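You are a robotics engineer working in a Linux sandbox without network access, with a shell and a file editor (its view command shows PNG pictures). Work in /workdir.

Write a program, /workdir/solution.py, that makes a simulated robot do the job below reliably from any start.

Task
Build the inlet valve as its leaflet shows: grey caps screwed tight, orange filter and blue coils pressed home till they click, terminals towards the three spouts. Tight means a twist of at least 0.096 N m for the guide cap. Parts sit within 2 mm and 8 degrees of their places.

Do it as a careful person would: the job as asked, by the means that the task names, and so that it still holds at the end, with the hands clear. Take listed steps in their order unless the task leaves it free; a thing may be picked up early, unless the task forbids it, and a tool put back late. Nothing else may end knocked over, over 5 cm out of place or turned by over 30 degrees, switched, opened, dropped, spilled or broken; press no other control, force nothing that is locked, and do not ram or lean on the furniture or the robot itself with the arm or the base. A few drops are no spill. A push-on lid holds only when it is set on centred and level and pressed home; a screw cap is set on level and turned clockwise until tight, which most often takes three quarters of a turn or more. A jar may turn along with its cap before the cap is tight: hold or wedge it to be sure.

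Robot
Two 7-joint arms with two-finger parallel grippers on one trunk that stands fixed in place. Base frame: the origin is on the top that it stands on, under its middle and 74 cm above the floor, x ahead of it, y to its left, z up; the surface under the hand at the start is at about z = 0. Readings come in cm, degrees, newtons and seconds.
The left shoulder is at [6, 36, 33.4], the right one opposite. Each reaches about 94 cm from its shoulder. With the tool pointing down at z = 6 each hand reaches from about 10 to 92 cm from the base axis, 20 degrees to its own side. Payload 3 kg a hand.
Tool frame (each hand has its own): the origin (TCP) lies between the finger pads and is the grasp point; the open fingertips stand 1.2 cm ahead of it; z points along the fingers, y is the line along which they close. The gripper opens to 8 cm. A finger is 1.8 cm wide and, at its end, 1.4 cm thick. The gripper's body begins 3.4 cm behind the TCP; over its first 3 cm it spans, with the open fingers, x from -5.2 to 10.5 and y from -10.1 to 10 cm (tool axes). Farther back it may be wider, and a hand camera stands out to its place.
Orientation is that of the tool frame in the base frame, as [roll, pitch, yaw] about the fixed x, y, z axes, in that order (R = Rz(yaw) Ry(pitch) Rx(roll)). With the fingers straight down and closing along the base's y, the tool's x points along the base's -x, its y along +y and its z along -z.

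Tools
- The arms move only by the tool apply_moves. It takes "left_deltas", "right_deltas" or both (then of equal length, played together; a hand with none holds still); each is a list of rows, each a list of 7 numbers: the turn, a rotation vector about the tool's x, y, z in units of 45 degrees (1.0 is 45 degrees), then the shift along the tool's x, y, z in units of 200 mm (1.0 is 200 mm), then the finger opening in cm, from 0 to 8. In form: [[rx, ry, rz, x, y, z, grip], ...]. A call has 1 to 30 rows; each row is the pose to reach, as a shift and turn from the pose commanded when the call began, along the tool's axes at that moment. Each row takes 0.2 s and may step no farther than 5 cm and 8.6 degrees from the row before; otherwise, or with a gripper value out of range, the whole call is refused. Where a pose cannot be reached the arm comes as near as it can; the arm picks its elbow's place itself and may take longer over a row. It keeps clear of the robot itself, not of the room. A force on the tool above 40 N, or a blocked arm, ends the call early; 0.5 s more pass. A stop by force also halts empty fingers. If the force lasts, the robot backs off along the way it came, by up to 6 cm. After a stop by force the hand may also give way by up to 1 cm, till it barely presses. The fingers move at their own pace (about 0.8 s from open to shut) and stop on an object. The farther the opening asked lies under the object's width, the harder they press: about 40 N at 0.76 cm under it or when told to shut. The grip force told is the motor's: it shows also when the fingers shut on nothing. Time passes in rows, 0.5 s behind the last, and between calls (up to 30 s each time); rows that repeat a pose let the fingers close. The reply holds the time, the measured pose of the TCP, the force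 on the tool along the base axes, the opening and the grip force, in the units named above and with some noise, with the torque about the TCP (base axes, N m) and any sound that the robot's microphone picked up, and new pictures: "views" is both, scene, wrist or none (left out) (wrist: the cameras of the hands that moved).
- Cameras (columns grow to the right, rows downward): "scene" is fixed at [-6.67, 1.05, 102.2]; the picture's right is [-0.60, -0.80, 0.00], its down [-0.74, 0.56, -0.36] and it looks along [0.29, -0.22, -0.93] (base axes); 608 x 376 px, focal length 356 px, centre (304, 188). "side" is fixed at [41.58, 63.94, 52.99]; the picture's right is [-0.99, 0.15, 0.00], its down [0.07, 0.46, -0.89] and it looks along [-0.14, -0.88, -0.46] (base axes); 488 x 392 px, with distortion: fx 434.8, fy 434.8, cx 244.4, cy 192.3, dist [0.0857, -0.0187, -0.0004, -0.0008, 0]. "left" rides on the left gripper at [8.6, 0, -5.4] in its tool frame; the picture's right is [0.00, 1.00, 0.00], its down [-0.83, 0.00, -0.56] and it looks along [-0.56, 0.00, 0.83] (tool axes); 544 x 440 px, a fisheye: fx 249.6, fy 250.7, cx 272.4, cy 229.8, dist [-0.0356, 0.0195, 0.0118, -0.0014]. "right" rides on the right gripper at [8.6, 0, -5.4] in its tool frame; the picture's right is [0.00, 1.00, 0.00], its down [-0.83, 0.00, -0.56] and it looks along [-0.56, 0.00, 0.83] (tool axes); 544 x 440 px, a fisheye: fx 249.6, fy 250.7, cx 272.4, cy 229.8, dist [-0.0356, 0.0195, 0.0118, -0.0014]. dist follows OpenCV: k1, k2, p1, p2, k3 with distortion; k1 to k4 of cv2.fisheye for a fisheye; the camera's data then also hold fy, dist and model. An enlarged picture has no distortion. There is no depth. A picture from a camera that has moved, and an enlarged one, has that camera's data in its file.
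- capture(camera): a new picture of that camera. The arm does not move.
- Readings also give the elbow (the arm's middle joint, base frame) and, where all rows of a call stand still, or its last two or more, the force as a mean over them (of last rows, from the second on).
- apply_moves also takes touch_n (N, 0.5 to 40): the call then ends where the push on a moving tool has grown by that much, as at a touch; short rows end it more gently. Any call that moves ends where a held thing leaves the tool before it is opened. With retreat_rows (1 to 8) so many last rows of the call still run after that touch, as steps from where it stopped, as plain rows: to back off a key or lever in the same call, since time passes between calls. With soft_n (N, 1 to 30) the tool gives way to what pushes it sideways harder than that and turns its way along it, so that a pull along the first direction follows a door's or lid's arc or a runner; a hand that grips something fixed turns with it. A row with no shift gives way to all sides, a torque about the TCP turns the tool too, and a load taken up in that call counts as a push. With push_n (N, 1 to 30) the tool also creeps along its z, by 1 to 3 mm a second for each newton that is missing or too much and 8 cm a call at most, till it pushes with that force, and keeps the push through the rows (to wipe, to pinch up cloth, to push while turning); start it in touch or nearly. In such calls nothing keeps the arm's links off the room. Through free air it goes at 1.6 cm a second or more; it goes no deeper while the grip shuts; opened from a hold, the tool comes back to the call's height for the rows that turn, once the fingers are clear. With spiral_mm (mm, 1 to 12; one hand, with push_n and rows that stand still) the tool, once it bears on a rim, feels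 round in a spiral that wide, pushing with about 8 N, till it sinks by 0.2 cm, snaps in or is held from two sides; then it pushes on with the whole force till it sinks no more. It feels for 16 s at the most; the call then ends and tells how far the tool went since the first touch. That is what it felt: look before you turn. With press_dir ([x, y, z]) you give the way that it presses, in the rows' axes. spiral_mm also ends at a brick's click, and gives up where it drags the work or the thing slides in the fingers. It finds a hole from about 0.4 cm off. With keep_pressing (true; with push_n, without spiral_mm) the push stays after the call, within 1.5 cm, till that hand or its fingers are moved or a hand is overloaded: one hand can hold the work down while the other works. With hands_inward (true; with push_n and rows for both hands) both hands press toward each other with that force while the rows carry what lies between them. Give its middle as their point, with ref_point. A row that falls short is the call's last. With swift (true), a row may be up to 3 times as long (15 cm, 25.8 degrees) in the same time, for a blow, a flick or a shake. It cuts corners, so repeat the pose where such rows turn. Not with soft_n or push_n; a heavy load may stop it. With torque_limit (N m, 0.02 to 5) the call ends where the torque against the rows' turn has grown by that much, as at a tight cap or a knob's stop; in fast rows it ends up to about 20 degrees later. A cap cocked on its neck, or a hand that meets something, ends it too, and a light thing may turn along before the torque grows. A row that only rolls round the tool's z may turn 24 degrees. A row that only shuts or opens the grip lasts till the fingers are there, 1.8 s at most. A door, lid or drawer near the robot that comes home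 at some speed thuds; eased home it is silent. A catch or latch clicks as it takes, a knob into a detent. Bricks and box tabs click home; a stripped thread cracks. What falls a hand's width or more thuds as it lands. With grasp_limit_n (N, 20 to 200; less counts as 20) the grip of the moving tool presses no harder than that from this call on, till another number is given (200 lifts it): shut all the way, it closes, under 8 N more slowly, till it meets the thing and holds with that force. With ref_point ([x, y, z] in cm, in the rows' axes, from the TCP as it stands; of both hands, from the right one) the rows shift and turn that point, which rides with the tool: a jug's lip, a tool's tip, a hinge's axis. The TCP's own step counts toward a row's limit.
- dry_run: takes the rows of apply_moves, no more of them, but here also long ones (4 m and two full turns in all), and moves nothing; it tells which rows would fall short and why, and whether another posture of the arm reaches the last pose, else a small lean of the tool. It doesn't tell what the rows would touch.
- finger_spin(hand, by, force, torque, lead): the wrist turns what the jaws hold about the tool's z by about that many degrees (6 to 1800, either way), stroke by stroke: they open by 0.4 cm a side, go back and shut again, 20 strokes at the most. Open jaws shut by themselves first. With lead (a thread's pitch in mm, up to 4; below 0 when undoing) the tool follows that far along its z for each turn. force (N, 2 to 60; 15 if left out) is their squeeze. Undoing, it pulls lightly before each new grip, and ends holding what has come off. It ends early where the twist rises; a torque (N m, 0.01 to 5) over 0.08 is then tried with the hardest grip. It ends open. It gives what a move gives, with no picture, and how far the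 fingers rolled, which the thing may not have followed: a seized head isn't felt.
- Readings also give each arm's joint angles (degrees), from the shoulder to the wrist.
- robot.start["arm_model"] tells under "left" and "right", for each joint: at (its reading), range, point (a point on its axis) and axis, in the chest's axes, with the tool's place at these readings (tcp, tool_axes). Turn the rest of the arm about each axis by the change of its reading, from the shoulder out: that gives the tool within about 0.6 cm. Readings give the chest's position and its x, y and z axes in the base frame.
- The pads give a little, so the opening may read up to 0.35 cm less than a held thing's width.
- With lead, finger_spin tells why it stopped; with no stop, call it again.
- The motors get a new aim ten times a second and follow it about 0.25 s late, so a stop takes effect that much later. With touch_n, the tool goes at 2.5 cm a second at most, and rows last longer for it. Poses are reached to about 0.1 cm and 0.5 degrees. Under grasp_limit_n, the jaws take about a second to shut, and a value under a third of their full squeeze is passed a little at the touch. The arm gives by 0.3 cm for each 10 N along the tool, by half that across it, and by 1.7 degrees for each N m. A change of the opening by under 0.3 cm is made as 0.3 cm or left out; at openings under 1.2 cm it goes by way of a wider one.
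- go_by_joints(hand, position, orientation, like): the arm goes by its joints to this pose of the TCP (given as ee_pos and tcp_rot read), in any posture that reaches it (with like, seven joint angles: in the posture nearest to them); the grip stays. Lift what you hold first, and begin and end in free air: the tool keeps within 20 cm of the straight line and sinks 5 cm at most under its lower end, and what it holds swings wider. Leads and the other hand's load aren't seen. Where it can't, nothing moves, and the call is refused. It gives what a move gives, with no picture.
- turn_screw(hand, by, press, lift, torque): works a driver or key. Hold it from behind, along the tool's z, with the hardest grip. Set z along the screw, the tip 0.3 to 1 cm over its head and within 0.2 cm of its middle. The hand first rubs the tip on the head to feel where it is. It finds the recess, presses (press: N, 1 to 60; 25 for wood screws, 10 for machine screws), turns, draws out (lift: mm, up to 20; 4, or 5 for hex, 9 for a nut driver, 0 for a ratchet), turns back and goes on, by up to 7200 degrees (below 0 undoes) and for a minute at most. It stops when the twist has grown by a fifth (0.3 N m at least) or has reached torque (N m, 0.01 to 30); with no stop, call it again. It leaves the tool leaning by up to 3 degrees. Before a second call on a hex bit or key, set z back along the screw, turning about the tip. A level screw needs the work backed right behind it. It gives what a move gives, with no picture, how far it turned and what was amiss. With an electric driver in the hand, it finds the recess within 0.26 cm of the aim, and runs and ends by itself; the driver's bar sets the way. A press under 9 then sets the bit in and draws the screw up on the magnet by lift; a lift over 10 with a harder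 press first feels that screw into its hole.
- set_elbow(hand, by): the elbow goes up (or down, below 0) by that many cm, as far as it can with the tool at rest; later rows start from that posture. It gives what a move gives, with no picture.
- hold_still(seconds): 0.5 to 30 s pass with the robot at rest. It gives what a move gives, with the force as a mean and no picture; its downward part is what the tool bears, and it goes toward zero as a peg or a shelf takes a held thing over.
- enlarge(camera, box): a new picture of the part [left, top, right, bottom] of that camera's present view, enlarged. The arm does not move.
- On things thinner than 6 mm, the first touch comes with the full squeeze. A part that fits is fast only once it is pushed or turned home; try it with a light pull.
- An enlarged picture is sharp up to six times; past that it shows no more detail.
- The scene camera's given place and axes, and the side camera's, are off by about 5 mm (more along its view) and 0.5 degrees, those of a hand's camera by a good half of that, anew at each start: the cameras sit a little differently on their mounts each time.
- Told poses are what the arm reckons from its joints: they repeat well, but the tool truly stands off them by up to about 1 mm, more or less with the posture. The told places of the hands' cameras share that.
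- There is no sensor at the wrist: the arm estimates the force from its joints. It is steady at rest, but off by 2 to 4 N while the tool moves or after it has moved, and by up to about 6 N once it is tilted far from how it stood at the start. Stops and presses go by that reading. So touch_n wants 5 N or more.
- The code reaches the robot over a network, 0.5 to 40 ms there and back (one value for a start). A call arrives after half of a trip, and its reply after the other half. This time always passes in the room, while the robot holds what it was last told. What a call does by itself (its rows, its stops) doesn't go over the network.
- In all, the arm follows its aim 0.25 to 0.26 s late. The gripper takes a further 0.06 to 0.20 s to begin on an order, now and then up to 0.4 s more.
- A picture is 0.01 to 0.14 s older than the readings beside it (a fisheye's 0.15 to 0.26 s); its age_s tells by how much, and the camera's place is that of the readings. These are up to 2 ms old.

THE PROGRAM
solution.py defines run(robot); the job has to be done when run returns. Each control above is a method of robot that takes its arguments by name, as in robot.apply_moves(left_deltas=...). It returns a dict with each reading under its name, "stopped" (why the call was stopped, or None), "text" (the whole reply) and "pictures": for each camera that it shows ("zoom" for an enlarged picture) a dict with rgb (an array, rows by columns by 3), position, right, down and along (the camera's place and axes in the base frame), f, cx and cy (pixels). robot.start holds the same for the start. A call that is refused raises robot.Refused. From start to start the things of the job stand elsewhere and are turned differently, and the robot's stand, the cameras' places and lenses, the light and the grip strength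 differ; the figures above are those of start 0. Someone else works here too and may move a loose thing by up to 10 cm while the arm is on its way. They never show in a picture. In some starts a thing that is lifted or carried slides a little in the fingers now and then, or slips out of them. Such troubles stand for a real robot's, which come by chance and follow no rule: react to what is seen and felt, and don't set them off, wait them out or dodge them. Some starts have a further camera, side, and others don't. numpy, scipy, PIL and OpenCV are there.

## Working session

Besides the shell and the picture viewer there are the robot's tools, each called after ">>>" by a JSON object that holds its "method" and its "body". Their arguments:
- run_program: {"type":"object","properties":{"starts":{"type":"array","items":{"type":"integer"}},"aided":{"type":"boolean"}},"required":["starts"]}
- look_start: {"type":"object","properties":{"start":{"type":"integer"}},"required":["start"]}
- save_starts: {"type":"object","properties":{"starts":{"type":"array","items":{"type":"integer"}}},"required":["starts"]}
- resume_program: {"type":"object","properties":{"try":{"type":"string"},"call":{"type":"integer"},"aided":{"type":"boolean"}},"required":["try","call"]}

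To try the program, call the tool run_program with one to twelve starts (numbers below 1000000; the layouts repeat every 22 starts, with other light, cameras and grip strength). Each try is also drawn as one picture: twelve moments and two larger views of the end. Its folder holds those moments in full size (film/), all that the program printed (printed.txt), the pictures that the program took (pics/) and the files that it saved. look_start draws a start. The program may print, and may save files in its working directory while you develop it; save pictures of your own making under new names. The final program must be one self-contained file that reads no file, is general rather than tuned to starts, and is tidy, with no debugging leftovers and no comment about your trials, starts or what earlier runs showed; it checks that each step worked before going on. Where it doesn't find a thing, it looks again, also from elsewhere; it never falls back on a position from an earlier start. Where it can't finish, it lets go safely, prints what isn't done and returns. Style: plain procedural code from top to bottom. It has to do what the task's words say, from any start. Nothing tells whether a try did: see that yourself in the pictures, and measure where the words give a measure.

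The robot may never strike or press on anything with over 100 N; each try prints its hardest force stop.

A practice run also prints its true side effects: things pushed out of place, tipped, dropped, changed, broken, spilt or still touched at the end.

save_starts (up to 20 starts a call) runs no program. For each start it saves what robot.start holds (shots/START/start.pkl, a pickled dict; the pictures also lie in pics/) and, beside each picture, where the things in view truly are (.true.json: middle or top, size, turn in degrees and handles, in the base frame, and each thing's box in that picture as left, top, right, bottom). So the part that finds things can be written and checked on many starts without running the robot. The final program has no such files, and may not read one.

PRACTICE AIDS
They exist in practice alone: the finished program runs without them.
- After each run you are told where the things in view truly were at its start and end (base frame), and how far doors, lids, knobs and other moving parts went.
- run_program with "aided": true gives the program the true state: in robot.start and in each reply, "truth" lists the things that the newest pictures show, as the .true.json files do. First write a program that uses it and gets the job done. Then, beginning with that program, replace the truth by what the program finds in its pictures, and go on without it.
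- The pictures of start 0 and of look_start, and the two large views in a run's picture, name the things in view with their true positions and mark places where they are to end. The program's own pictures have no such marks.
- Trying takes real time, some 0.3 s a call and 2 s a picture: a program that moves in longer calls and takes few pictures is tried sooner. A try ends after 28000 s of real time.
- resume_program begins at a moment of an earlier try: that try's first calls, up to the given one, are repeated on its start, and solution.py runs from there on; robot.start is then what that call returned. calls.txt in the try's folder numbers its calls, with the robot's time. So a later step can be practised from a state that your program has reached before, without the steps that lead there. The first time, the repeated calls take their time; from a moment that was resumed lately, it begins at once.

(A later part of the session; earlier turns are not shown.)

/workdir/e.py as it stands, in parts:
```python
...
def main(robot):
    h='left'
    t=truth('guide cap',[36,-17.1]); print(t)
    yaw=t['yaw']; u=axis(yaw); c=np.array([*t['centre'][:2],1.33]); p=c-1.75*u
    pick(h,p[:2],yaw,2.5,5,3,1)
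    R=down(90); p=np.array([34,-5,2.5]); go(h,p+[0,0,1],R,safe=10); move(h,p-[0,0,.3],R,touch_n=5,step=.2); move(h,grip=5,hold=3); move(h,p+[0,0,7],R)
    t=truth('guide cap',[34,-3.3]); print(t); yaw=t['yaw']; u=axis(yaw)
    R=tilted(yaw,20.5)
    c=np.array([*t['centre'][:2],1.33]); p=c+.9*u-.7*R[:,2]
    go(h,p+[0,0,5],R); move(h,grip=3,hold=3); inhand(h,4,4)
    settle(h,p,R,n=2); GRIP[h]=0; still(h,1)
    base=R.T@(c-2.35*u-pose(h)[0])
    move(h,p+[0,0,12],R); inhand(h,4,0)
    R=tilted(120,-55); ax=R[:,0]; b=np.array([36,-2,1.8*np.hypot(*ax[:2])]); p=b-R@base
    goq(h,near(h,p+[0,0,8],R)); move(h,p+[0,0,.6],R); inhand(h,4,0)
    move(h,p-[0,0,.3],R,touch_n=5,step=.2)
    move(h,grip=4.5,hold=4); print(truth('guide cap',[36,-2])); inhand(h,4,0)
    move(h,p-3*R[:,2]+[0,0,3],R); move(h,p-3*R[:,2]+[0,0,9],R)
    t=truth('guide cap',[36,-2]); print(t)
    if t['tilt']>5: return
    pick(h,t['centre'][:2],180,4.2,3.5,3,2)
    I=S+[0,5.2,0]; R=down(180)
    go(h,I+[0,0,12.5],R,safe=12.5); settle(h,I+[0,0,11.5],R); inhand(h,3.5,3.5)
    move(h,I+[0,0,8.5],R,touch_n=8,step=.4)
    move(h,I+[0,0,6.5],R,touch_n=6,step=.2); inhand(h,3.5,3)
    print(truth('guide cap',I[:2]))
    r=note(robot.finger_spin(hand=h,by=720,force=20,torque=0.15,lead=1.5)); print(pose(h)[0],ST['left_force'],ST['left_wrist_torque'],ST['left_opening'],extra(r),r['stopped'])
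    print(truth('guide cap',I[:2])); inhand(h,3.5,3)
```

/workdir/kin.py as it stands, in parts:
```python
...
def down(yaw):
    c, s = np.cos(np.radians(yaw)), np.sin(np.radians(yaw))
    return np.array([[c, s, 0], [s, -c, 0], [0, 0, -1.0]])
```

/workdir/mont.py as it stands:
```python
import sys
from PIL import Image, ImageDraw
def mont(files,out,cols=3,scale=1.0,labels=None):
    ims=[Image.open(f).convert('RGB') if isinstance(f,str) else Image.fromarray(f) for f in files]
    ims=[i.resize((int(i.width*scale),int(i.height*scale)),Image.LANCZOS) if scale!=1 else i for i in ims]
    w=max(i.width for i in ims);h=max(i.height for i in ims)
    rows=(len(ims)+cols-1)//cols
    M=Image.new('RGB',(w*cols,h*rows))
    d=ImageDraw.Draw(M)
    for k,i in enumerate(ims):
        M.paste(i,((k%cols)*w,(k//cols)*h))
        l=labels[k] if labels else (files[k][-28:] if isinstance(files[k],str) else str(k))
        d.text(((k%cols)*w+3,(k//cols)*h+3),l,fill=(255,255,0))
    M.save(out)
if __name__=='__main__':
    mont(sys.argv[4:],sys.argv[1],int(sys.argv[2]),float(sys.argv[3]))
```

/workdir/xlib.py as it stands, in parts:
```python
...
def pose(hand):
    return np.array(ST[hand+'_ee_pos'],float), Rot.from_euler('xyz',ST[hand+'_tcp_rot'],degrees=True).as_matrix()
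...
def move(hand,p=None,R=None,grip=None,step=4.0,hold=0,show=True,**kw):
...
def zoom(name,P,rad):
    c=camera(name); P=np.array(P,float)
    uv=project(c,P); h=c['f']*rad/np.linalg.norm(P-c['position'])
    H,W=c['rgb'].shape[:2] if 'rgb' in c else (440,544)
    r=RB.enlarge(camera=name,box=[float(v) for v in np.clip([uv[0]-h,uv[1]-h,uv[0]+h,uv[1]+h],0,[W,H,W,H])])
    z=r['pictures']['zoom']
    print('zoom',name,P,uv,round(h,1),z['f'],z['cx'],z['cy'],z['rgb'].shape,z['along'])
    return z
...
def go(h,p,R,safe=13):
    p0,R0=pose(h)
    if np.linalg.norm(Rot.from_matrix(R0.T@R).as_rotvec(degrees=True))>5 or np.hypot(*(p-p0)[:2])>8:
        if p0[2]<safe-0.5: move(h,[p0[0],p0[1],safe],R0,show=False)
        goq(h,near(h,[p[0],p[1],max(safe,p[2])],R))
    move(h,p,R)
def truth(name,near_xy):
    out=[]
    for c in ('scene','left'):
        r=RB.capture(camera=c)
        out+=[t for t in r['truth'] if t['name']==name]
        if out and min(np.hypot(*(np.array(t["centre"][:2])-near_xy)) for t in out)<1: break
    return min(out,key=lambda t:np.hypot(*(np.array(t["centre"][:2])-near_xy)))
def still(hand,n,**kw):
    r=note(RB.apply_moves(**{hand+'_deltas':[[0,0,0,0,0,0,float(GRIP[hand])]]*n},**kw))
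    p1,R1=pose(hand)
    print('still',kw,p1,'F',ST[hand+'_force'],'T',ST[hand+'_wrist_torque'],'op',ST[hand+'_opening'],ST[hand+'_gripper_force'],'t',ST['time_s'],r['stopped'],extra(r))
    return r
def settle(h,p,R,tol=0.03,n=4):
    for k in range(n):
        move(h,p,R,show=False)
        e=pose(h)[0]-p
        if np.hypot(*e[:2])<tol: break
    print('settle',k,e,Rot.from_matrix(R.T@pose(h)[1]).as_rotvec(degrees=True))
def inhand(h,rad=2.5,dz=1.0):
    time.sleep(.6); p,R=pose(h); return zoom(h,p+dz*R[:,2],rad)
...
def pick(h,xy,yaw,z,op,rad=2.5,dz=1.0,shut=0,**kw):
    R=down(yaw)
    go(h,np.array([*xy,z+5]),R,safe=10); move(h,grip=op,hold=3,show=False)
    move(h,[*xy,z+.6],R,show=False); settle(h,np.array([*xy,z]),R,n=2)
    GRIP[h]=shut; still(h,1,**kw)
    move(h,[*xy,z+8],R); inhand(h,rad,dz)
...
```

```bash
cd /workdir; cat > show.sh <<'EOF'
d=$(ls -d runs/* | tail -1)
grep -v '^zoom\|^goq' $d/printed.txt | sed 's/ q \[[^]]*\]//; s/the commanded pose now lies[^]]*//g' | cut -c1-${2:-260}
python3 mont.py v/a.png 4 0.7 $(ls $d/pics/*zoom.png | tail -${1:-8})
EOF
sh show.sh 12 | tail -22
```

```text
{'name': 'guide cap', 'centre': [36.0, -17.1, 1.3], 'size': [3.7, 3.7, 4.7], 'yaw': 77.0, 'tilt': 111, 'foot_top_z': [-1.3, 4.0]}
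move left [ 35.63 -18.7    7.5 ] err [-0.05  0.08  0.04] [-0.1 -0.1 -0.1] F [1.8, -0.1, 1.5] T [-0.07, 0.02, 0.22] op 2.49 0.2 t 171.3 None []
settle 1 [ 0.26 -0.2   3.31] [ 1.1  -0.59  0.71]
still {} [ 35.83 -18.87   5.7 ] F [2.2, -0.1, 2.2] T [0.01, 0.09, 0.27] op 0.0 30.8 t 177.1 None []
move left [ 35.63 -18.7   10.5 ] err [ 0.06  0.08 -0.01] [ 0.2 -0.2 -0.3] F [2.8, -0.6, -0.9] T [0.02, 0.15, 0.03] op 0.0 31.5 t 178.0 None []
move left [34.  -5.   3.5] err [-0.01 -0.03  0.  ] [0.1 0.  0. ] F [1.5, 1.3, 0.1] T [-0.2, 0.0, 0.24] op 0.0 31.2 t 181.2 None []
move left [34.  -5.   2.2] err [ 0.04  0.03 -0.02] [0.1 0.  0. ] F [1.0, -1.3, 0.5] T [0.03, -0.01, 0.26] op 0.0 30.7 t 183.1 None []
move left [34.04 -4.97  2.18] err [0.01 0.01 0.  ] [-0.3  0.4  0. ] F [0.4, 0.2, -0.7] T [-0.14, -0.02, 0.25] op 5.04 0.1 t 184.8 None []
move left [34.  -5.   9.5] err [-0.08  0.03 -0.07] [-0.2 -0.3  0.1] F [1.5, -0.7, 0.1] T [-0.04, 0.05, 0.17] op 5.04 0.1 t 185.8 None []
{'name': 'guide cap', 'centre': [36.0, -17.1, 1.3], 'size': [3.7, 3.7, 4.7], 'yaw': 77.0, 'tilt': 111, 'foot_top_z': [-1.3, 4.0]}
move left [ 36.24 -16.04   6.67] err [-0.02 -0.02  0.08] [ 0. -0.  0.] F [0.8, 1.8, 1.9] T [-0.04, 0.05, 0.13] op 5.04 0.1 t 188.9 None []
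move left [ 36.22 -16.06   6.75] err [-0.02  0.02 -0.01] [-0.04 -0.   -0.09] F [0.8, 1.7, 1.7] T [-0.05, 0.05, 0.13] op 3.04 0.1 t 190.6 None []
settle 1 [0.06 0.01 0.81] [ 0.63  0.1  -0.19]
still {} [ 35.66 -15.88   2.5 ] F [2.7, -0.8, 4.1] T [0.21, -0.01, 0.28] op 1.61 0.1 t 194.1 stopped in row 1 (left hand): the force on the tool passed its limit at 44 N (the readings are from after the stop); the commanded pose is now the measured one []
move left [ 36.24 -16.04  13.67] err [-0.07  0.06 -0.05] [ 0.  -0.1  0. ] F [1.2, -0.3, -1.2] T [0.08, 0.07, 0.13] op 0.0 28.9 t 195.2 None []
move left [35.23 -1.88  4.93] err [-0.01 -0.02 -0.04] [-0.21  0.2   0.29] F [1.7, -0.3, 0.5] T [0.0, 0.1, 0.26] op 0.0 29.0 t 199.6 None []
move left [35.23 -1.88  4.03] err [-0.07  0.01 -0.02] [ 0.05 -0.4  -0.17] F [2.5, -1.3, 0.3] T [0.11, 0.11, 0.34] op 0.0 29.3 t 201.7 None []
move left [35.16 -1.87  4.01] err [ 0.   -0.01  0.01] [0. 0. 0.] F [2.5, -1.4, 0.3] T [0.11, 0.11, 0.34] op 4.54 0.0 t 203.8 None []
{'name': 'guide cap', 'centre': [35.5, -17.0, 1.3], 'size': [3.7, 3.7, 4.7], 'yaw': 113.0, 'tilt': 111, 'foot_top_z': [-1.5, 4.1]}
move left [36.46 -4.    9.05] err [ 0.01 -0.02  0.01] [ 0.2 -0.   0. ] F [2.2, -1.2, -2.2] T [0.14, 0.18, 0.15] op 4.54 0.1 t 205.5 None []
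move left [36.46 -4.   15.05] err [ 0.03  0.01 -0.03] [-0.54  0.2  -0.11] F [1.0, -0.1, -1.7] T [0.1, 0.13, 0.13] op 4.54 0.1 t 206.4 None []
{'name': 'guide cap', 'centre': [35.5, -17.0, 1.3], 'size': [3.7, 3.7, 4.7], 'yaw': 113.0, 'tilt': 111, 'foot_top_z': [-1.5, 4.1]}
```

View /workdir/v/a.png

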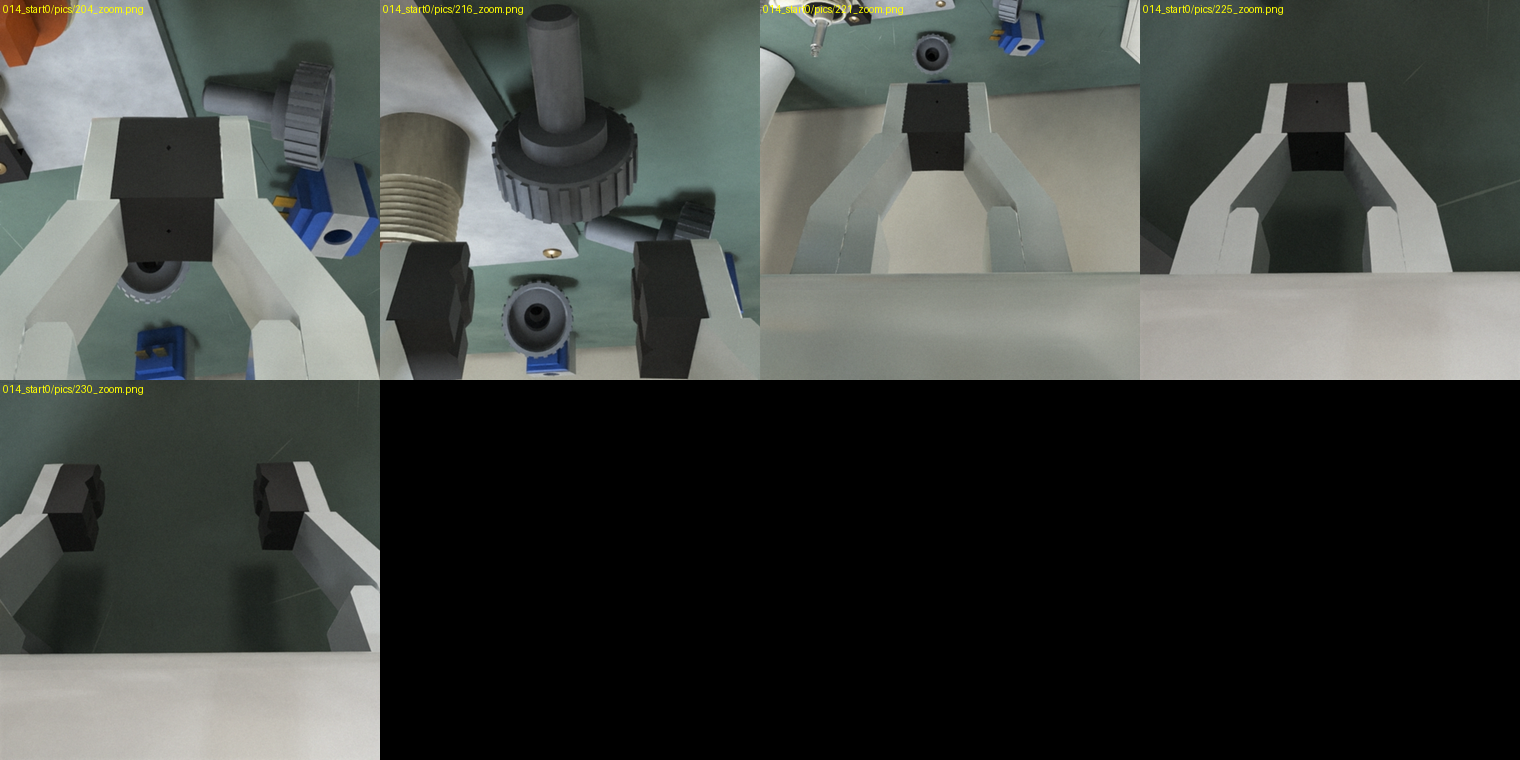

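```bash
cd /workdir; sed -i "s/t=truth('guide cap',\[36,-17.1\])/t=truth('guide cap',[36.9,-27.1])/" e.py; cat kin.py xlib.py e.py > solution.py
```

```text
(no output)
```

>>> {"method": "resume_program", "body": {"try": "012_start0", "call": 166, "aided": true}}

```text
start 0: the program ran to its end; ended at 266 s after 61 calls; force stops 0; side effects: none; picture: runs/015_start0/film.png
truly, at the start (base frame, cm): valve diaphragm middle [20.8, 10.5, 0.7], turned 129.0 degrees; valve plunger middle [20.3, 4.0, 1.9], turned 90.0 degrees; valve diaphragm middle [14.2, -17.5, 0.7], turned -150.0 degrees; valve plunger middle [24.5, 4.0, 1.9], turned 90.0 degrees; valve diaphragm middle [21.3, -3.0, 0.7], turned -49.0 degrees; valve plunger middle [28.7, 4.0, 1.9], turned 90.0 degrees; guide cap middle [36.0, -17.1, 1.3], turned 77.0 degrees; valve coil middle [38.2, -33.8, 1.4], turned -114.0 degrees; guide cap middle [29.8, -36.8, 1.3], turned -108.0 degrees; valve coil middle [12.3, -25.2, 1.4], turned -136.0 degrees; guide cap middle [36.9, -27.1, 1.3], turned 175.0 degrees; valve coil middle [27.6, -47.3, 1.4], turned -175.0 degrees; inlet filter middle [31.6, 13.0, 1.4], turned -97.0 degrees; valve leaflet middle [56.2, -19.1, 13.3], turned -85.0 degrees; blue plug middle [27.4, 16.8, 3.1], turned 90.0 degrees; brown plug middle [23.6, 16.8, 3.1], turned 90.0 degrees
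truly, at the end (base frame, cm): valve diaphragm middle [26.0, -18.5, 3.8], turned 129.0 degrees; valve plunger middle [26.0, -13.3, 5.2], turned 90.0 degrees; valve plunger middle [26.1, -18.5, 5.2], turned 90.0 degrees; valve diaphragm middle [26.0, -13.3, 3.8], turned -47.0 degrees; guide cap middle [36.0, -17.1, 1.3], turned 77.0 degrees; valve coil middle [38.2, -33.8, 1.4], turned -114.0 degrees; guide cap middle [29.8, -36.8, 1.3], turned -108.0 degrees; valve coil middle [12.3, -25.2, 1.4], turned -136.0 degrees; guide cap middle [26.0, -13.3, 5.3], turned 110.0 degrees; valve coil middle [27.6, -47.3, 1.4], turned -175.0 degrees; inlet filter middle [31.6, -18.5, 4.5], turned -90.0 degrees; valve leaflet middle [56.2, -19.1, 13.3], turned -85.0 degrees; blue plug middle [27.4, 16.8, 3.1], turned 90.0 degrees; brown plug middle [23.6, 16.8, 3.1], turned 90.0 degrees; green plug middle [19.8, 16.8, 3.1], turned 90.0 degrees; black plug middle [16.0, 16.8, 3.1], turned 90.0 degrees
entre': [37.7, -3.2, 2.4], 'size': [3.7, 3.7, 4.7], 'yaw': -76.0, 'tilt': 0, 'foot_top_z': [0.0, 4.7]}
goq left [ 55.83  16.76  -4.46 136.57   2.86  26.74  49.  ] dq [ 1.87 -0.06 -1.74  0.13  0.74 -0.24 -0.5 ] err [0.02 0.05 0.02] t 210.6 None []
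move left [37.7 -3.2  9.2] err [-0.03  0.01 -0.05] [-0.1 -0.2  0.1] q [ 57.5  18.   -5.9 136.5   3.8  25.6  48.3] F [-0.3, 0.2, 1.7] T [-0.05, -0.05, 0.13] op 4.45 0.0 t 211.3 None []
settle 1 [-0.02 -0.09 -0.01] [-0.1 -0.2  0.1]
still {} [37.69 -3.29  4.19] F [1.1, 0.6, 1.2] T [-0.07, 0.14, 0.15] op 1.08 39.6 t 216.3 None []
move left [37.7 -3.2 12.2] err [-0.01  0.03  0.01] [-0.4  0.1  0.1] q [ 57.4  13.7  -6.1 136.6   2.6  30.2  49.2] F [0.6, 0.0, -1.3] T [-0.1, -0.05, 0.13] op 1.08 40.2 t 217.4 None []
zoom left [37.69 -3.16 10.21] [272.4  295.33] 66.0 896.3 271.8 3.1 (544, 544, 3) [ 0.56  0.01 -0.83]
goq left [ 70.11  16.76  -2.2  131.02   1.19  32.24  67.  ] dq [-1.61  0.14  1.6  -0.12 -1.09  0.06  0.9 ] err [-0.01 -0.06 -0.05] t 219.4 None []
move left [ 26.09 -13.33  12.5 ] err [0.08 0.06 0.05] [-0.1 -0.1 -0.2] q [ 68.5  16.6  -0.7 131.1   0.1  32.3  67.9] F [2.0, 2.2, -1.1] T [-0.22, 0.12, 0.14] op 1.08 40.3 t 220.1 None []
settle 3 [-0.04 -0.03  0.  ] [0.2 0.2 0.3]
zoom left [ 26.04 -13.37   8.  ] [272.4  272.37] 70.6 859.5 271.8 104.5 (544, 544, 3) [ 0.56 -0.01 -0.83]
move left [ 26.09 -13.33   8.5 ] err [-0.   -0.03  0.01] [-0.1 -0.  -0. ] q [ 68.3  22.2  -0.4 130.5   0.3  27.5  67.7] F [1.7, 0.7, 1.8] T [-0.18, 0.12, 0.27] op 1.08 40.1 t 225.7 None []
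move left [ 26.09 -13.33   6.5 ] err [-0.08 -0.    0.94] [-0.1  0.1  0. ] q [ 68.2  23.6  -0.3 130.4   0.3  26.2  67.7] F [1.8, -0.3, 2.5] T [0.01, 0.11, 0.23] op 1.08 40.1 t 227.8 stopped in row 8 (left hand): the force on the tool changed by as much as was asked; the commanded pose now lies on the row's line, as far along as the tool got []
zoom left [ 26.   -13.32   4.44] [272.4  279.59] 72.7 821.6 271.8 82.6 (544, 544, 3) [ 0.56  0.   -0.83]
{'name': 'guide cap', 'centre': [26.0, -13.3, 5.6], 'size': [3.7, 3.7, 4.7], 'yaw': -76.0, 'tilt': 0, 'foot_top_z': [3.2, 7.9]}
[ 26.04 -13.31   7.16] [-0.4, -0.9, 0.4] [0.1, -0.07, 0.13] 1.88 ['fingers rolled: 547.0', 'strokes: 5'] the twist at the wrist rose to the torque asked for
{'name': 'guide cap', 'centre': [26.0, -13.3, 5.3], 'size': [3.7, 3.7, 4.7], 'yaw': 110.0, 'tilt': 0, 'foot_top_z': [2.9, 7.6]}
zoom left [ 26.01 -13.3    4.16] [272.4  279.59] 72.7 821.6 271.8 82.6 (544, 544, 3) [-0.56  0.13 -0.82]
```

```bash
cd /workdir; sh show.sh 12 | tail -42
```

```text
{'name': 'guide cap', 'centre': [36.9, -27.1, 1.3], 'size': [3.7, 3.7, 4.7], 'yaw': 175.0, 'tilt': 111, 'foot_top_z': [-1.2, 3.9]}
move left [ 38.53 -27.24   7.5 ] err [-0.   -0.02  0.02] [ 0.5 -0.2 -0.1] F [1.1, 0.3, 0.4] T [-0.06, 0.03, 0.08] op 2.49 0.0 t 169.5 None []
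settle 1 [ 0.05 -0.01 -0.09] [-0.  -0.1 -0.1]
still {} [ 38.58 -27.25   2.41] F [0.3, 0.6, -1.5] T [-0.05, -0.04, 0.19] op 3.63 40.0 t 175.2 None []
move left [ 38.53 -27.24  10.5 ] err [-0.01 -0.06 -0.02] [-0.2  0.2 -0.1] F [0.6, 0.3, -0.1] T [-0.12, -0.09, 0.14] op 3.63 39.9 t 176.3 None []
move left [34.  -5.   3.5] err [ 0.08 -0.01 -0.02] [0.  0.  0.3] F [-0.1, -0.4, 0.6] T [-0.1, -0.25, 0.13] op 3.63 39.7 t 180.7 None []
move left [34.  -5.   2.2] err [-0.04  0.03  0.18] [ 0.1  0.1 -0. ] F [1.2, -1.2, 2.5] T [0.05, -0.03, 0.2] op 3.63 39.7 t 182.7 stopped in row 7 (left hand): the force on the tool changed by as much as was asked; ]
move left [33.96 -4.97  2.38] err [0. 0. 0.] [0. 0. 0.] F [1.4, -1.3, 1.8] T [0.04, -0.03, 0.21] op 5.03 0.0 t 184.3 None []
move left [34.  -5.   9.5] err [-0.01  0.03 -0.05] [-0.3 -0.2 -0.1] F [1.1, 0.1, -0.7] T [0.03, -0.02, 0.13] op 5.03 0.0 t 185.3 None []
{'name': 'guide cap', 'centre': [34.1, -3.3, 1.3], 'size': [3.7, 3.7, 4.7], 'yaw': 68.0, 'tilt': 111, 'foot_top_z': [-1.5, 4.2]}
move left [34.51 -2.29  6.67] err [ 0.05 -0.02 -0.03] [-0.03 -0.    0.19] F [0.6, -0.6, 2.1] T [0.21, -0.07, 0.15] op 5.03 0.0 t 189.3 None []
move left [34.56 -2.31  6.64] err [-0.08  0.07 -0.02] [0.  0.1 0. ] F [-0.6, 1.1, 1.7] T [0.06, -0.12, 0.21] op 3.02 0.0 t 190.9 None []
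settle 1 [ 0.02 -0.01  0.01] [0.07 0.1  0.19]
still {} [34.51 -2.28  1.67] F [1.3, 2.8, 0.9] T [0.0, -0.05, 0.29] op 1.05 39.7 t 194.4 None []
move left [34.51 -2.29 13.67] err [-0.03 -0.01  0.01] [0.07 0.1  0.19] F [1.8, -0.3, -0.6] T [0.07, 0.08, 0.14] op 1.05 40.1 t 195.9 None []
move left [35.35 -0.88  4.71] err [0.03 0.   0.78] [-0.08  0.8   0.06] F [-2.3, 4.6, 26.7] T [-0.05, 0.15, 0.37] op 1.06 40.7 t 201.2 None []
move left [35.35 -0.88  3.81] err [0.09 0.   1.01] [-0.12  0.3  -0.06] F [1.8, -0.2, 1.4] T [0.06, 0.06, 0.26] op 1.05 40.0 t 203.6 stopped in row 6 (left hand): the force on the tool changed by as much as was asked; ]
move left [35.44 -0.88  4.82] err [-0.03  0.07  0.04] [-0.04 -0.5  -0.12] F [0.7, -0.7, -3.5] T [0.18, 0.17, 0.14] op 4.45 0.1 t 205.5 None []
{'name': 'guide cap', 'centre': [37.7, -3.2, 2.4], 'size': [3.7, 3.7, 4.7], 'yaw': -76.0, 'tilt': 0, 'foot_top_z': [0.0, 4.7]}
move left [36.58 -3.01  8.83] err [-0.02  0.06  0.07] [-0.1  0.1  0. ] F [0.4, 1.0, -3.7] T [0.18, 0.19, 0.18] op 4.45 0.2 t 207.1 None []
move left [36.58 -3.01 14.83] err [-0.01 -0.01 -0.01] [-0.1  0.1  0. ] F [2.1, 0.4, -3.4] T [0.27, 0.38, 0.27] op 4.45 0.1 t 208.0 None []
{'name': 'guide cap', 'centre': [37.7, -3.2, 2.4], 'size': [3.7, 3.7, 4.7], 'yaw': -76.0, 'tilt': 0, 'foot_top_z': [0.0, 4.7]}
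move left [37.7 -3.2  9.2] err [-0.03  0.01 -0.05] [-0.1 -0.2  0.1] F [-0.3, 0.2, 1.7] T [-0.05, -0.05, 0.13] op 4.45 0.0 t 211.3 None []
settle 1 [-0.02 -0.09 -0.01] [-0.1 -0.2  0.1]
still {} [37.69 -3.29  4.19] F [1.1, 0.6, 1.2] T [-0.07, 0.14, 0.15] op 1.08 39.6 t 216.3 None []
move left [37.7 -3.2 12.2] err [-0.01  0.03  0.01] [-0.4  0.1  0.1] F [0.6, 0.0, -1.3] T [-0.1, -0.05, 0.13] op 1.08 40.2 t 217.4 None []
move left [ 26.09 -13.33  12.5 ] err [0.08 0.06 0.05] [-0.1 -0.1 -0.2] F [2.0, 2.2, -1.1] T [-0.22, 0.12, 0.14] op 1.08 40.3 t 220.1 None []
settle 3 [-0.04 -0.03  0.  ] [0.2 0.2 0.3]
move left [ 26.09 -13.33   8.5 ] err [-0.   -0.03  0.01] [-0.1 -0.  -0. ] F [1.7, 0.7, 1.8] T [-0.18, 0.12, 0.27] op 1.08 40.1 t 225.7 None []
move left [ 26.09 -13.33   6.5 ] err [-0.08 -0.    0.94] [-0.1  0.1  0. ] F [1.8, -0.3, 2.5] T [0.01, 0.11, 0.23] op 1.08 40.1 t 227.8 stopped in row 8 (left hand): the force on the tool changed by as much as was asked; ]
{'name': 'guide cap', 'centre': [26.0, -13.3, 5.6], 'size': [3.7, 3.7, 4.7], 'yaw': -76.0, 'tilt': 0, 'foot_top_z': [3.2, 7.9]}
[ 26.04 -13.31   7.16] [-0.4, -0.9, 0.4] [0.1, -0.07, 0.13] 1.88 ['fingers rolled: 547.0', 'strokes: 5'] the twist at the wrist rose to the torque asked for
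{'name': 'guide cap', 'centre': [26.0, -13.3, 5.3], 'size': [3.7, 3.7, 4.7], 'yaw': 110.0, 'tilt': 0, 'foot_top_z': [2.9, 7.6]}
```

View /workdir/v/a.png

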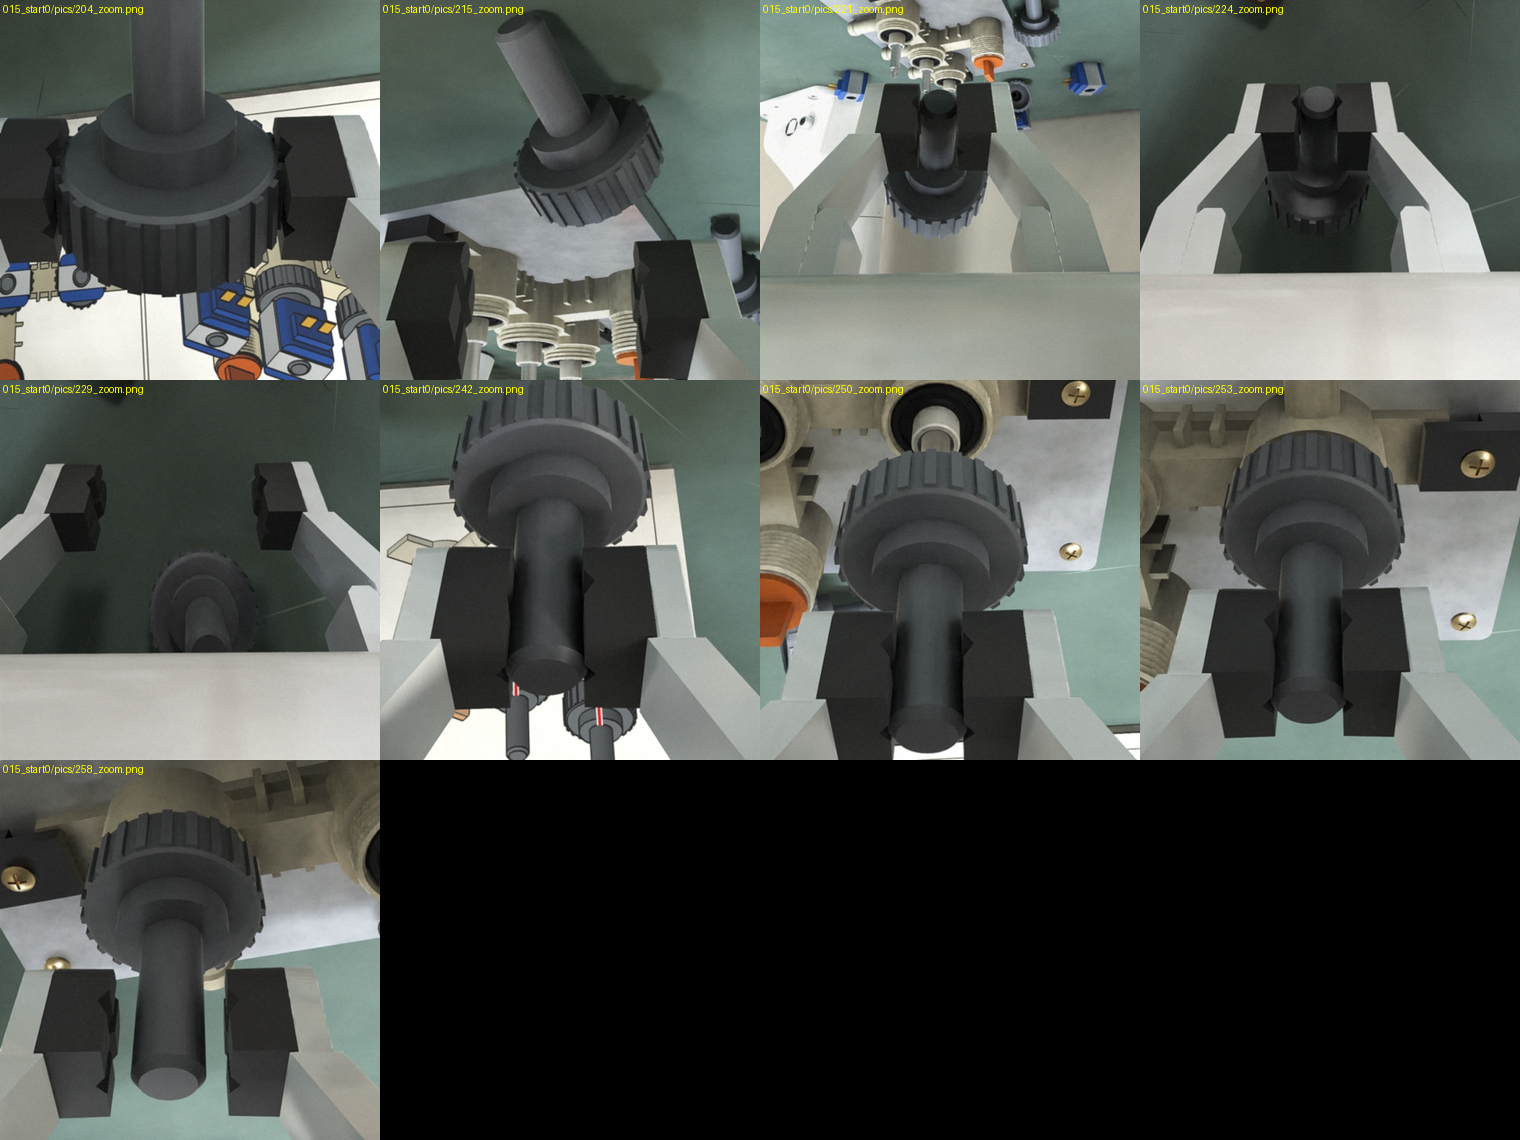

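```bash
cd /workdir
cat > e.py <<'EOF'
def main(robot):
    h='left'
    move(h,pose(h)[0]+[0,0,7])
    t=truth('valve coil',[38.2,-33.8]); print(t)
    yaw=t['yaw']-90; e=np.array([np.cos(np.radians(yaw)),np.sin(np.radians(yaw))])
    pick(h,np.array(t['centre'][:2])-.7*e,yaw,2.4,5,3.5,1)
    I=S+[0,5.2,0]; R=down(180)
    go(h,I+[0,0,12.5],R,safe=12.5); settle(h,I+[0,0,10.6],R); inhand(h,3.5,2)
    move(h,I+[0,0,6.5],R,touch_n=8,step=.3); inhand(h,3.5,1)
    print(truth('valve coil',I[:2]))
    for n in (10,15,20,28):
        r=still(h,6,push_n=n); print(r['text'][-200:] if 'heard' in r['text'] else '', r.keys() if n==10 else '')
    print(truth('valve coil',I[:2]))
    move(h,pose(h)[0]+[0,0,.3],R); move(h,pose(h)[0]+[0,0,.5],R,touch_n=5,step=.1)
    move(h,grip=5,hold=3); move(h,I+[0,0,12],R); time.sleep(.6); zoom(h,I+[0,0,6],3.5); print(truth('valve coil',I[:2]))
    I=S+[0,-5.2,0]
    pick(h,I[:2],180,6.2,2.5,3,1,shut=0,grasp_limit_n=20)
    go(h,np.array([36,0,2.8]),down(180)); move(h,[36,0,2.4],touch_n=5,step=.1); move(h,grip=2.5,hold=3); move(h,[36,0,9]); print(truth('valve plunger',[36,0])); time.sleep(.6); zoom(h,[36,0,1],3)
    pick(h,I[:2],180,5.05,2.5,2,1,shut=1.0); print(truth('valve diaphragm',I[:2]))
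    go(h,np.array([36,5,2.5]),down(180)); move(h,[36,5,1.5],touch_n=5,step=.1); move(h,grip=2.5,hold=3); move(h,[36,5,6]); t=truth('valve diaphragm',[36,5]); print(t)
    pick(h,t['centre'][:2],180,1.9,2.5,2,1,shut=0,grasp_limit_n=20)
EOF
cat kin.py xlib.py e.py > solution.py; tail -4 runs/015_start0/calls.txt
```

```text
224 228.5 s capture
225 265.8 s finger_spin
226 265.8 s capture
227 266.5 s enlarge
```

>>> {"method": "resume_program", "body": {"try": "015_start0", "call": 226, "aided": true}}

```text
start 0: the program ran to its end; ended at 345 s after 73 calls; force stops 0; side effects: diaphragm is still touched; picture: runs/016_start0/film.png
truly, at the start (base frame, cm): valve diaphragm middle [20.8, 10.5, 0.7], turned 129.0 degrees; valve plunger middle [20.3, 4.0, 1.9], turned 90.0 degrees; valve diaphragm middle [14.2, -17.5, 0.7], turned -150.0 degrees; valve plunger middle [24.5, 4.0, 1.9], turned 90.0 degrees; valve diaphragm middle [21.3, -3.0, 0.7], turned -49.0 degrees; valve plunger middle [28.7, 4.0, 1.9], turned 90.0 degrees; guide cap middle [36.0, -17.1, 1.3], turned 77.0 degrees; valve coil middle [38.2, -33.8, 1.4], turned -114.0 degrees; guide cap middle [29.8, -36.8, 1.3], turned -108.0 degrees; valve coil middle [12.3, -25.2, 1.4], turned -136.0 degrees; guide cap middle [36.9, -27.1, 1.3], turned 175.0 degrees; valve coil middle [27.6, -47.3, 1.4], turned -175.0 degrees; inlet filter middle [31.6, 13.0, 1.4], turned -97.0 degrees; valve leaflet middle [56.2, -19.1, 13.3], turned -85.0 degrees; blue plug middle [27.4, 16.8, 3.1], turned 90.0 degrees; brown plug middle [23.6, 16.8, 3.1], turned 90.0 degrees
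truly, at the end (base frame, cm): valve diaphragm middle [26.0, -18.5, 3.8], turned 129.0 degrees; valve plunger middle [26.1, -13.3, 5.2], turned 90.0 degrees; valve diaphragm middle [35.8, 5.0, 8.7], turned -153.0 degrees; valve plunger middle [26.1, -18.5, 5.2], turned 90.0 degrees; valve diaphragm middle [26.0, -13.3, 3.8], turned -47.0 degrees; valve plunger middle [35.9, 0.0, 1.6], turned 90.0 degrees; guide cap middle [36.0, -17.1, 1.3], turned 77.0 degrees; valve coil middle [25.3, -13.3, 6.1], turned -91.0 degrees; guide cap middle [29.8, -36.8, 1.3], turned -108.0 degrees; valve coil middle [12.3, -25.2, 1.4], turned -136.0 degrees; guide cap middle [26.0, -13.3, 5.3], turned 110.0 degrees; valve coil middle [27.6, -47.3, 1.4], turned -175.0 degrees; inlet filter middle [31.6, -18.5, 4.5], turned -90.0 degrees; blue plug middle [27.4, 16.8, 3.1], turned 90.0 degrees; brown plug middle [23.6, 16.8, 3.1], turned 90.0 degrees; green plug middle [19.8, 16.8, 3.1], turned 90.0 degrees
0, -0.04, 0.23] op 2.52 0.1 t 321.6 None []
settle 0 [ 0.01  0.02 -0.03] [ 0.1 -0.2  0.1]
still {} [ 26.1  -23.72   5.04] F [2.0, 0.7, 4.9] T [-0.02, 0.02, 0.26] op 1.04 6.5 t 326.8 None []
move left [ 26.09 -23.73  13.05] err [-0.03  0.03 -7.38] [-0.1  0.2  0.1] q [ 71.1  37.5   0.3 108.2  -0.1  34.5  71.3] F [3.6, 0.3, -1.7] T [-0.12, 0.22, 0.28] op 1.01 2.1 t 327.4 stopped in row 1 (left hand): the held thing left the tool; the commanded pose is now the measured one []
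zoom left [ 26.06 -23.7    4.67] [272.4  312.92] 46.6 1247.2 271.8 -183.2 (544, 544, 3) [ 0.56 -0.   -0.83]
{'name': 'valve diaphragm', 'centre': [26.0, -23.7, 4.1], 'size': [2.4, 2.4, 1.3], 'yaw': -154.0, 'tilt': 0, 'foot_top_z': [3.5, 4.8]}
goq left [ 56.6    3.19 -10.45 150.63   1.31  26.23  45.  ] dq [-1.7   0.01  1.65  0.17 -0.11 -0.23 -0.2 ] err [ 0.03  0.06 -0.01] t 331.0 None []
move left [36.   5.   2.5] err [-0.01 -0.03  0.05] [ 0.   0.1 -0.4] q [ 54.   22.2  -5.6 147.6  11.9  10.6  37.5] F [2.0, -1.3, 0.4] T [0.15, 0.12, 0.19] op 1.01 1.3 t 332.1 None []
move left [36.   5.   1.5] err [-0.07 -0.01  0.68] [0. 0. 0.] q [ 53.8  22.9  -5.3 147.5  12.1  10.   37.4] F [1.4, 0.5, 3.2] T [0.0, 0.08, 0.23] op 1.01 1.6 t 333.9 stopped in row 6 (left hand): the force on the tool changed by as much as was asked; the commanded pose now lies on the row's line, as far along as the tool got []
move left [35.93  4.99  2.18] err [0. 0. 0.] [0. 0. 0.] q [ 53.8  22.9  -5.3 147.5  12.1  10.   37.4] F [1.4, 0.2, 2.7] T [-0.01, 0.08, 0.24] op 2.51 0.1 t 335.6 None []
move left [36.  5.  6.] err [-0.05 -0.03 -0.04] [-0.  -0.1  0.1] q [ 56.6  15.8  -8.7 149.3   9.1  15.3  39.7] F [0.6, 0.1, -0.7] T [-0.15, -0.03, 0.17] op 2.51 0.0 t 336.3 None []
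{'name': 'valve diaphragm', 'centre': [35.9, 5.0, 0.7], 'size': [2.4, 2.4, 1.3], 'yaw': -153.0, 'tilt': 0, 'foot_top_z': [0.0, 1.3]}
move left [35.9  5.   6.9] err [ 0.08 -0.02 -0.01] [-0.   0.1  0.2] q [ 57.   14.1  -9.4 149.6   8.1  16.7  39.9] F [1.8, -1.4, -3.2] T [0.15, 0.0, 0.18] op 2.51 0.1 t 337.1 None []
settle 1 [ 0.02  0.04 -0.01] [-0.   0.1  0.1]
still {'grasp_limit_n': 20} [35.91  5.04  1.88] F [-0.6, 0.7, 2.5] T [-0.07, -0.17, 0.23] op 0.59 21.3 t 343.0 None []
move left [35.9  5.   9.9] err [-0.11 -0.03  0.01] [ 0.1 -0.1  0.1] q [ 58.5   8.4 -11.4 150.7   4.6  20.9  42.7] F [0.6, -0.8, -1.1] T [-0.01, 0.06, 0.15] op 0.59 20.8 t 344.1 None []
zoom left [35.79  4.97  8.91] [272.4  312.92] 46.6 1247.2 271.8 -183.2 (544, 544, 3) [ 0.56 -0.   -0.83]
```

```bash
cd /workdir; sh show.sh 8 400 | tail -52
```

```text
move left [ 26.04 -13.32  14.15] err [-0.08 -0.02  0.05] [-0.1  0.1  0. ] F [1.6, -0.4, -2.6] T [0.13, 0.02, 0.15] op 1.88 0.1 t 266.8 None []
{'name': 'valve coil', 'centre': [38.2, -33.8, 1.4], 'size': [3.2, 4.2, 2.8], 'yaw': -114.0, 'tilt': 0, 'foot_top_z': [0.0, 2.8]}
move left [ 38.84 -34.08   7.4 ] err [ 0.13 -0.07  0.06] [-0.2 -0.4 -0.1] F [-0.7, 0.7, 1.0] T [-0.11, -0.12, 0.24] op 1.88 0.1 t 271.7 None []
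settle 1 [ 0.04 -0.03 -0.08] [-0.2  0.1 -0.1]
still {} [ 38.88 -34.11   2.31] F [1.6, 0.0, 0.8] T [-0.05, 0.1, 0.16] op 3.15 39.9 t 276.9 None []
move left [ 38.84 -34.08  10.4 ] err [-0.01  0.1  -0.02] [-0.1 -0.1 -0. ] F [2.2, -0.1, -2.5] T [-0.13, 0.21, 0.25] op 3.15 40.1 t 278.1 None []
move left [ 26.09 -13.33  12.5 ] err [-0.01 -0.    0.07] [0.2 0.2 0.1] F [1.7, 0.2, -1.5] T [0.0, 0.12, 0.22] op 3.15 40.0 t 282.9 None []
settle 3 [ 0.03  0.01 -0.07] [0.1 0.2 0.1]
move left [ 26.09 -13.33   6.5 ] err [-0.   -0.01  3.14] [0.1 0.2 0.2] F [0.1, 1.2, -2.1] T [0.02, -0.01, 0.18] op 3.15 40.0 t 288.0 stopped in row 5 (left hand): the force on the tool changed by as much as was asked; ]
{'name': 'valve coil', 'centre': [25.3, -13.3, 8.8], 'size': [3.2, 4.2, 2.8], 'yaw': -91.0, 'tilt': 0, 'foot_top_z': [7.4, 10.2]}
still {'push_n': 10} [ 26.1  -13.33   7.54] F [0.5, 0.8, 0.4] T [-0.15, -0.09, 0.28] op 3.15 40.0 t 290.4 None []
 dict_keys(['stopped', 'text', 'time_s', 'left_ee_pos', 'left_tcp_rot', 'left_force', 'left_mean force', 'left_wrist_torque', 'left_opening', 'left_gripper_force', 'left_joint angles', 'left_elbow', 'right_ee_pos', 'right_tcp_rot', 'right_force', 'right_mean force', 'right_wrist_torque', 'right_opening', 'right_gripper_force', 'right_joint angles', 'right_elbow', "left joints allow a turn about th
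still {'push_n': 15} [ 26.1  -13.34   7.12] F [-0.4, 6.7, 12.8] T [0.1, 0.1, 0.29] op 3.15 40.1 t 292.1 None []
 
still {'push_n': 20} [ 26.1  -13.34   7.12] F [-1.2, 8.7, 17.4] T [0.14, 0.11, 0.3] op 3.15 40.1 t 293.9 None []
 
still {'push_n': 28} [ 26.04 -13.32   7.01] F [-3.2, 16.3, 28.3] T [-0.05, 0.29, 0.29] op 3.15 40.3 t 295.6 None ['heard: snap']
about the tool's z of: [320.0, -90.0]
chest position: [-0.0, -0.0, 33.41]
chest axes: [[1.0, 0.0, 0.0002], [0.0, 1.0, -0.0001], [-0.0002, 0.0001, 1.0]]
heard: snap
stops so far: 1, the hardest at 40 N 
{'name': 'valve coil', 'centre': [25.3, -13.3, 6.1], 'size': [3.2, 4.2, 2.8], 'yaw': -91.0, 'tilt': 0, 'foot_top_z': [4.7, 7.5]}
move left [ 26.04 -13.32   7.31] err [ 0.   0.  -0.3] [-0.   0.1  0.1] F [-1.7, 13.5, 20.8] T [-0.19, 0.26, 0.06] op 3.15 40.1 t 296.3 None []
move left [ 26.04 -13.32   7.51] err [ 0.    0.01 -0.5 ] [0.1 0.1 0.1] F [0.4, 8.4, 8.5] T [-0.27, 0.24, 0.12] op 3.15 40.5 t 297.8 None []
move left [ 26.04 -13.31   7.01] err [0. 0. 0.] [0. 0. 0.] F [3.7, 3.1, 2.8] T [-0.25, 0.24, 0.26] op 4.96 0.0 t 299.8 None []
move left [ 26.09 -13.33  12.  ] err [ 0.05 -0.03 -0.15] [ 0.1  0.1 -0.4] F [0.0, -0.7, -1.5] T [-0.01, -0.02, 0.12] op 4.96 0.1 t 300.7 None []
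{'name': 'valve coil', 'centre': [25.3, -13.3, 6.1], 'size': [3.2, 4.2, 2.8], 'yaw': -91.0, 'tilt': 0, 'foot_top_z': [4.7, 7.5]}
move left [ 26.09 -23.73  11.2 ] err [-0.02  0.01  0.03] [ 0.2 -0.2  0. ] F [1.8, 1.5, 0.2] T [-0.1, 0.17, 0.31] op 4.96 0.0 t 303.4 None []
settle 0 [-0.02  0.02  0.  ] [ 0.  -0.1 -0. ]
still {'grasp_limit_n': 20} [ 26.08 -23.71   6.2 ] F [2.1, 2.2, 1.2] T [-0.25, -0.04, 0.19] op 0.62 20.7 t 309.0 None []
move left [ 26.09 -23.73  14.2 ] err [ 0.02  0.04 -0.04] [-0.1  0.2  0. ] F [0.7, -0.1, -0.2] T [0.0, 0.04, 0.06] op 0.62 20.4 t 310.1 None []
move left [36.   0.   2.8] err [ 0.02 -0.13 -0.01] [-0.   0.  -0.2] F [-0.8, 0.4, 2.3] T [-0.13, -0.13, 0.15] op 0.62 20.1 t 313.7 None []
move left [36.   0.   2.4] err [-0.06 -0.08  0.18] [0. 0. 0.] F [0.9, -0.2, 2.2] T [-0.05, 0.0, 0.25] op 0.62 20.1 t 315.2 stopped in row 5 (left hand): the force on the tool changed by as much as was asked; ]
move left [35.94 -0.08  2.58] err [-0.01  0.   -0.01] [0. 0. 0.] F [0.8, -0.1, 1.8] T [-0.05, 0.0, 0.25] op 2.52 0.0 t 316.7 None []
move left [36.  0.  9.] err [ 0.04  0.08 -0.01] [0. 0. 0.] F [2.6, -1.2, -1.9] T [0.09, 0.18, 0.2] op 2.52 0.0 t 317.6 None []
{'name': 'valve plunger', 'centre': [35.9, 0.0, 1.6], 'size': [0.7, 0.7, 3.2], 'yaw': 90.0, 'tilt': 0, 'foot_top_z': [0.0, 3.2]}
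move left [ 26.09 -23.73  10.05] err [0.08 0.05 0.02] [-0.2  0.2  0.1] F [0.0, 0.8, 0.1] T [0.0, -0.04, 0.23] op 2.52 0.1 t 321.6 None []
settle 0 [ 0.01  0.02 -0.03] [ 0.1 -0.2  0.1]
still {} [ 26.1  -23.72   5.04] F [2.0, 0.7, 4.9] T [-0.02, 0.02, 0.26] op 1.04 6.5 t 326.8 None []
move left [ 26.09 -23.73  13.05] err [-0.03  0.03 -7.38] [-0.1  0.2  0.1] F [3.6, 0.3, -1.7] T [-0.12, 0.22, 0.28] op 1.01 2.1 t 327.4 stopped in row 1 (left hand): the held thing left the tool; the commanded pose is now the measured one []
{'name': 'valve diaphragm', 'centre': [26.0, -23.7, 4.1], 'size': [2.4, 2.4, 1.3], 'yaw': -154.0, 'tilt': 0, 'foot_top_z': [3.5, 4.8]}
move left [36.   5.   2.5] err [-0.01 -0.03  0.05] [ 0.   0.1 -0.4] F [2.0, -1.3, 0.4] T [0.15, 0.12, 0.19] op 1.01 1.3 t 332.1 None []
move left [36.   5.   1.5] err [-0.07 -0.01  0.68] [0. 0. 0.] F [1.4, 0.5, 3.2] T [0.0, 0.08, 0.23] op 1.01 1.6 t 333.9 stopped in row 6 (left hand): the force on the tool changed by as much as was asked; ]
move left [35.93  4.99  2.18] err [0. 0. 0.] [0. 0. 0.] F [1.4, 0.2, 2.7] T [-0.01, 0.08, 0.24] op 2.51 0.1 t 335.6 None []
move left [36.  5.  6.] err [-0.05 -0.03 -0.04] [-0.  -0.1  0.1] F [0.6, 0.1, -0.7] T [-0.15, -0.03, 0.17] op 2.51 0.0 t 336.3 None []
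{'name': 'valve diaphragm', 'centre': [35.9, 5.0, 0.7], 'size': [2.4, 2.4, 1.3], 'yaw': -153.0, 'tilt': 0, 'foot_top_z': [0.0, 1.3]}
move left [35.9  5.   6.9] err [ 0.08 -0.02 -0.01] [-0.   0.1  0.2] F [1.8, -1.4, -3.2] T [0.15, 0.0, 0.18] op 2.51 0.1 t 337.1 None []
settle 1 [ 0.02  0.04 -0.01] [-0.   0.1  0.1]
still {'grasp_limit_n': 20} [35.91  5.04  1.88] F [-0.6, 0.7, 2.5] T [-0.07, -0.17, 0.23] op 0.59 21.3 t 343.0 None []
move left [35.9  5.   9.9] err [-0.11 -0.03  0.01] [ 0.1 -0.1  0.1] F [0.6, -0.8, -1.1] T [-0.01, 0.06, 0.15] op 0.59 20.8 t 344.1 None []
```

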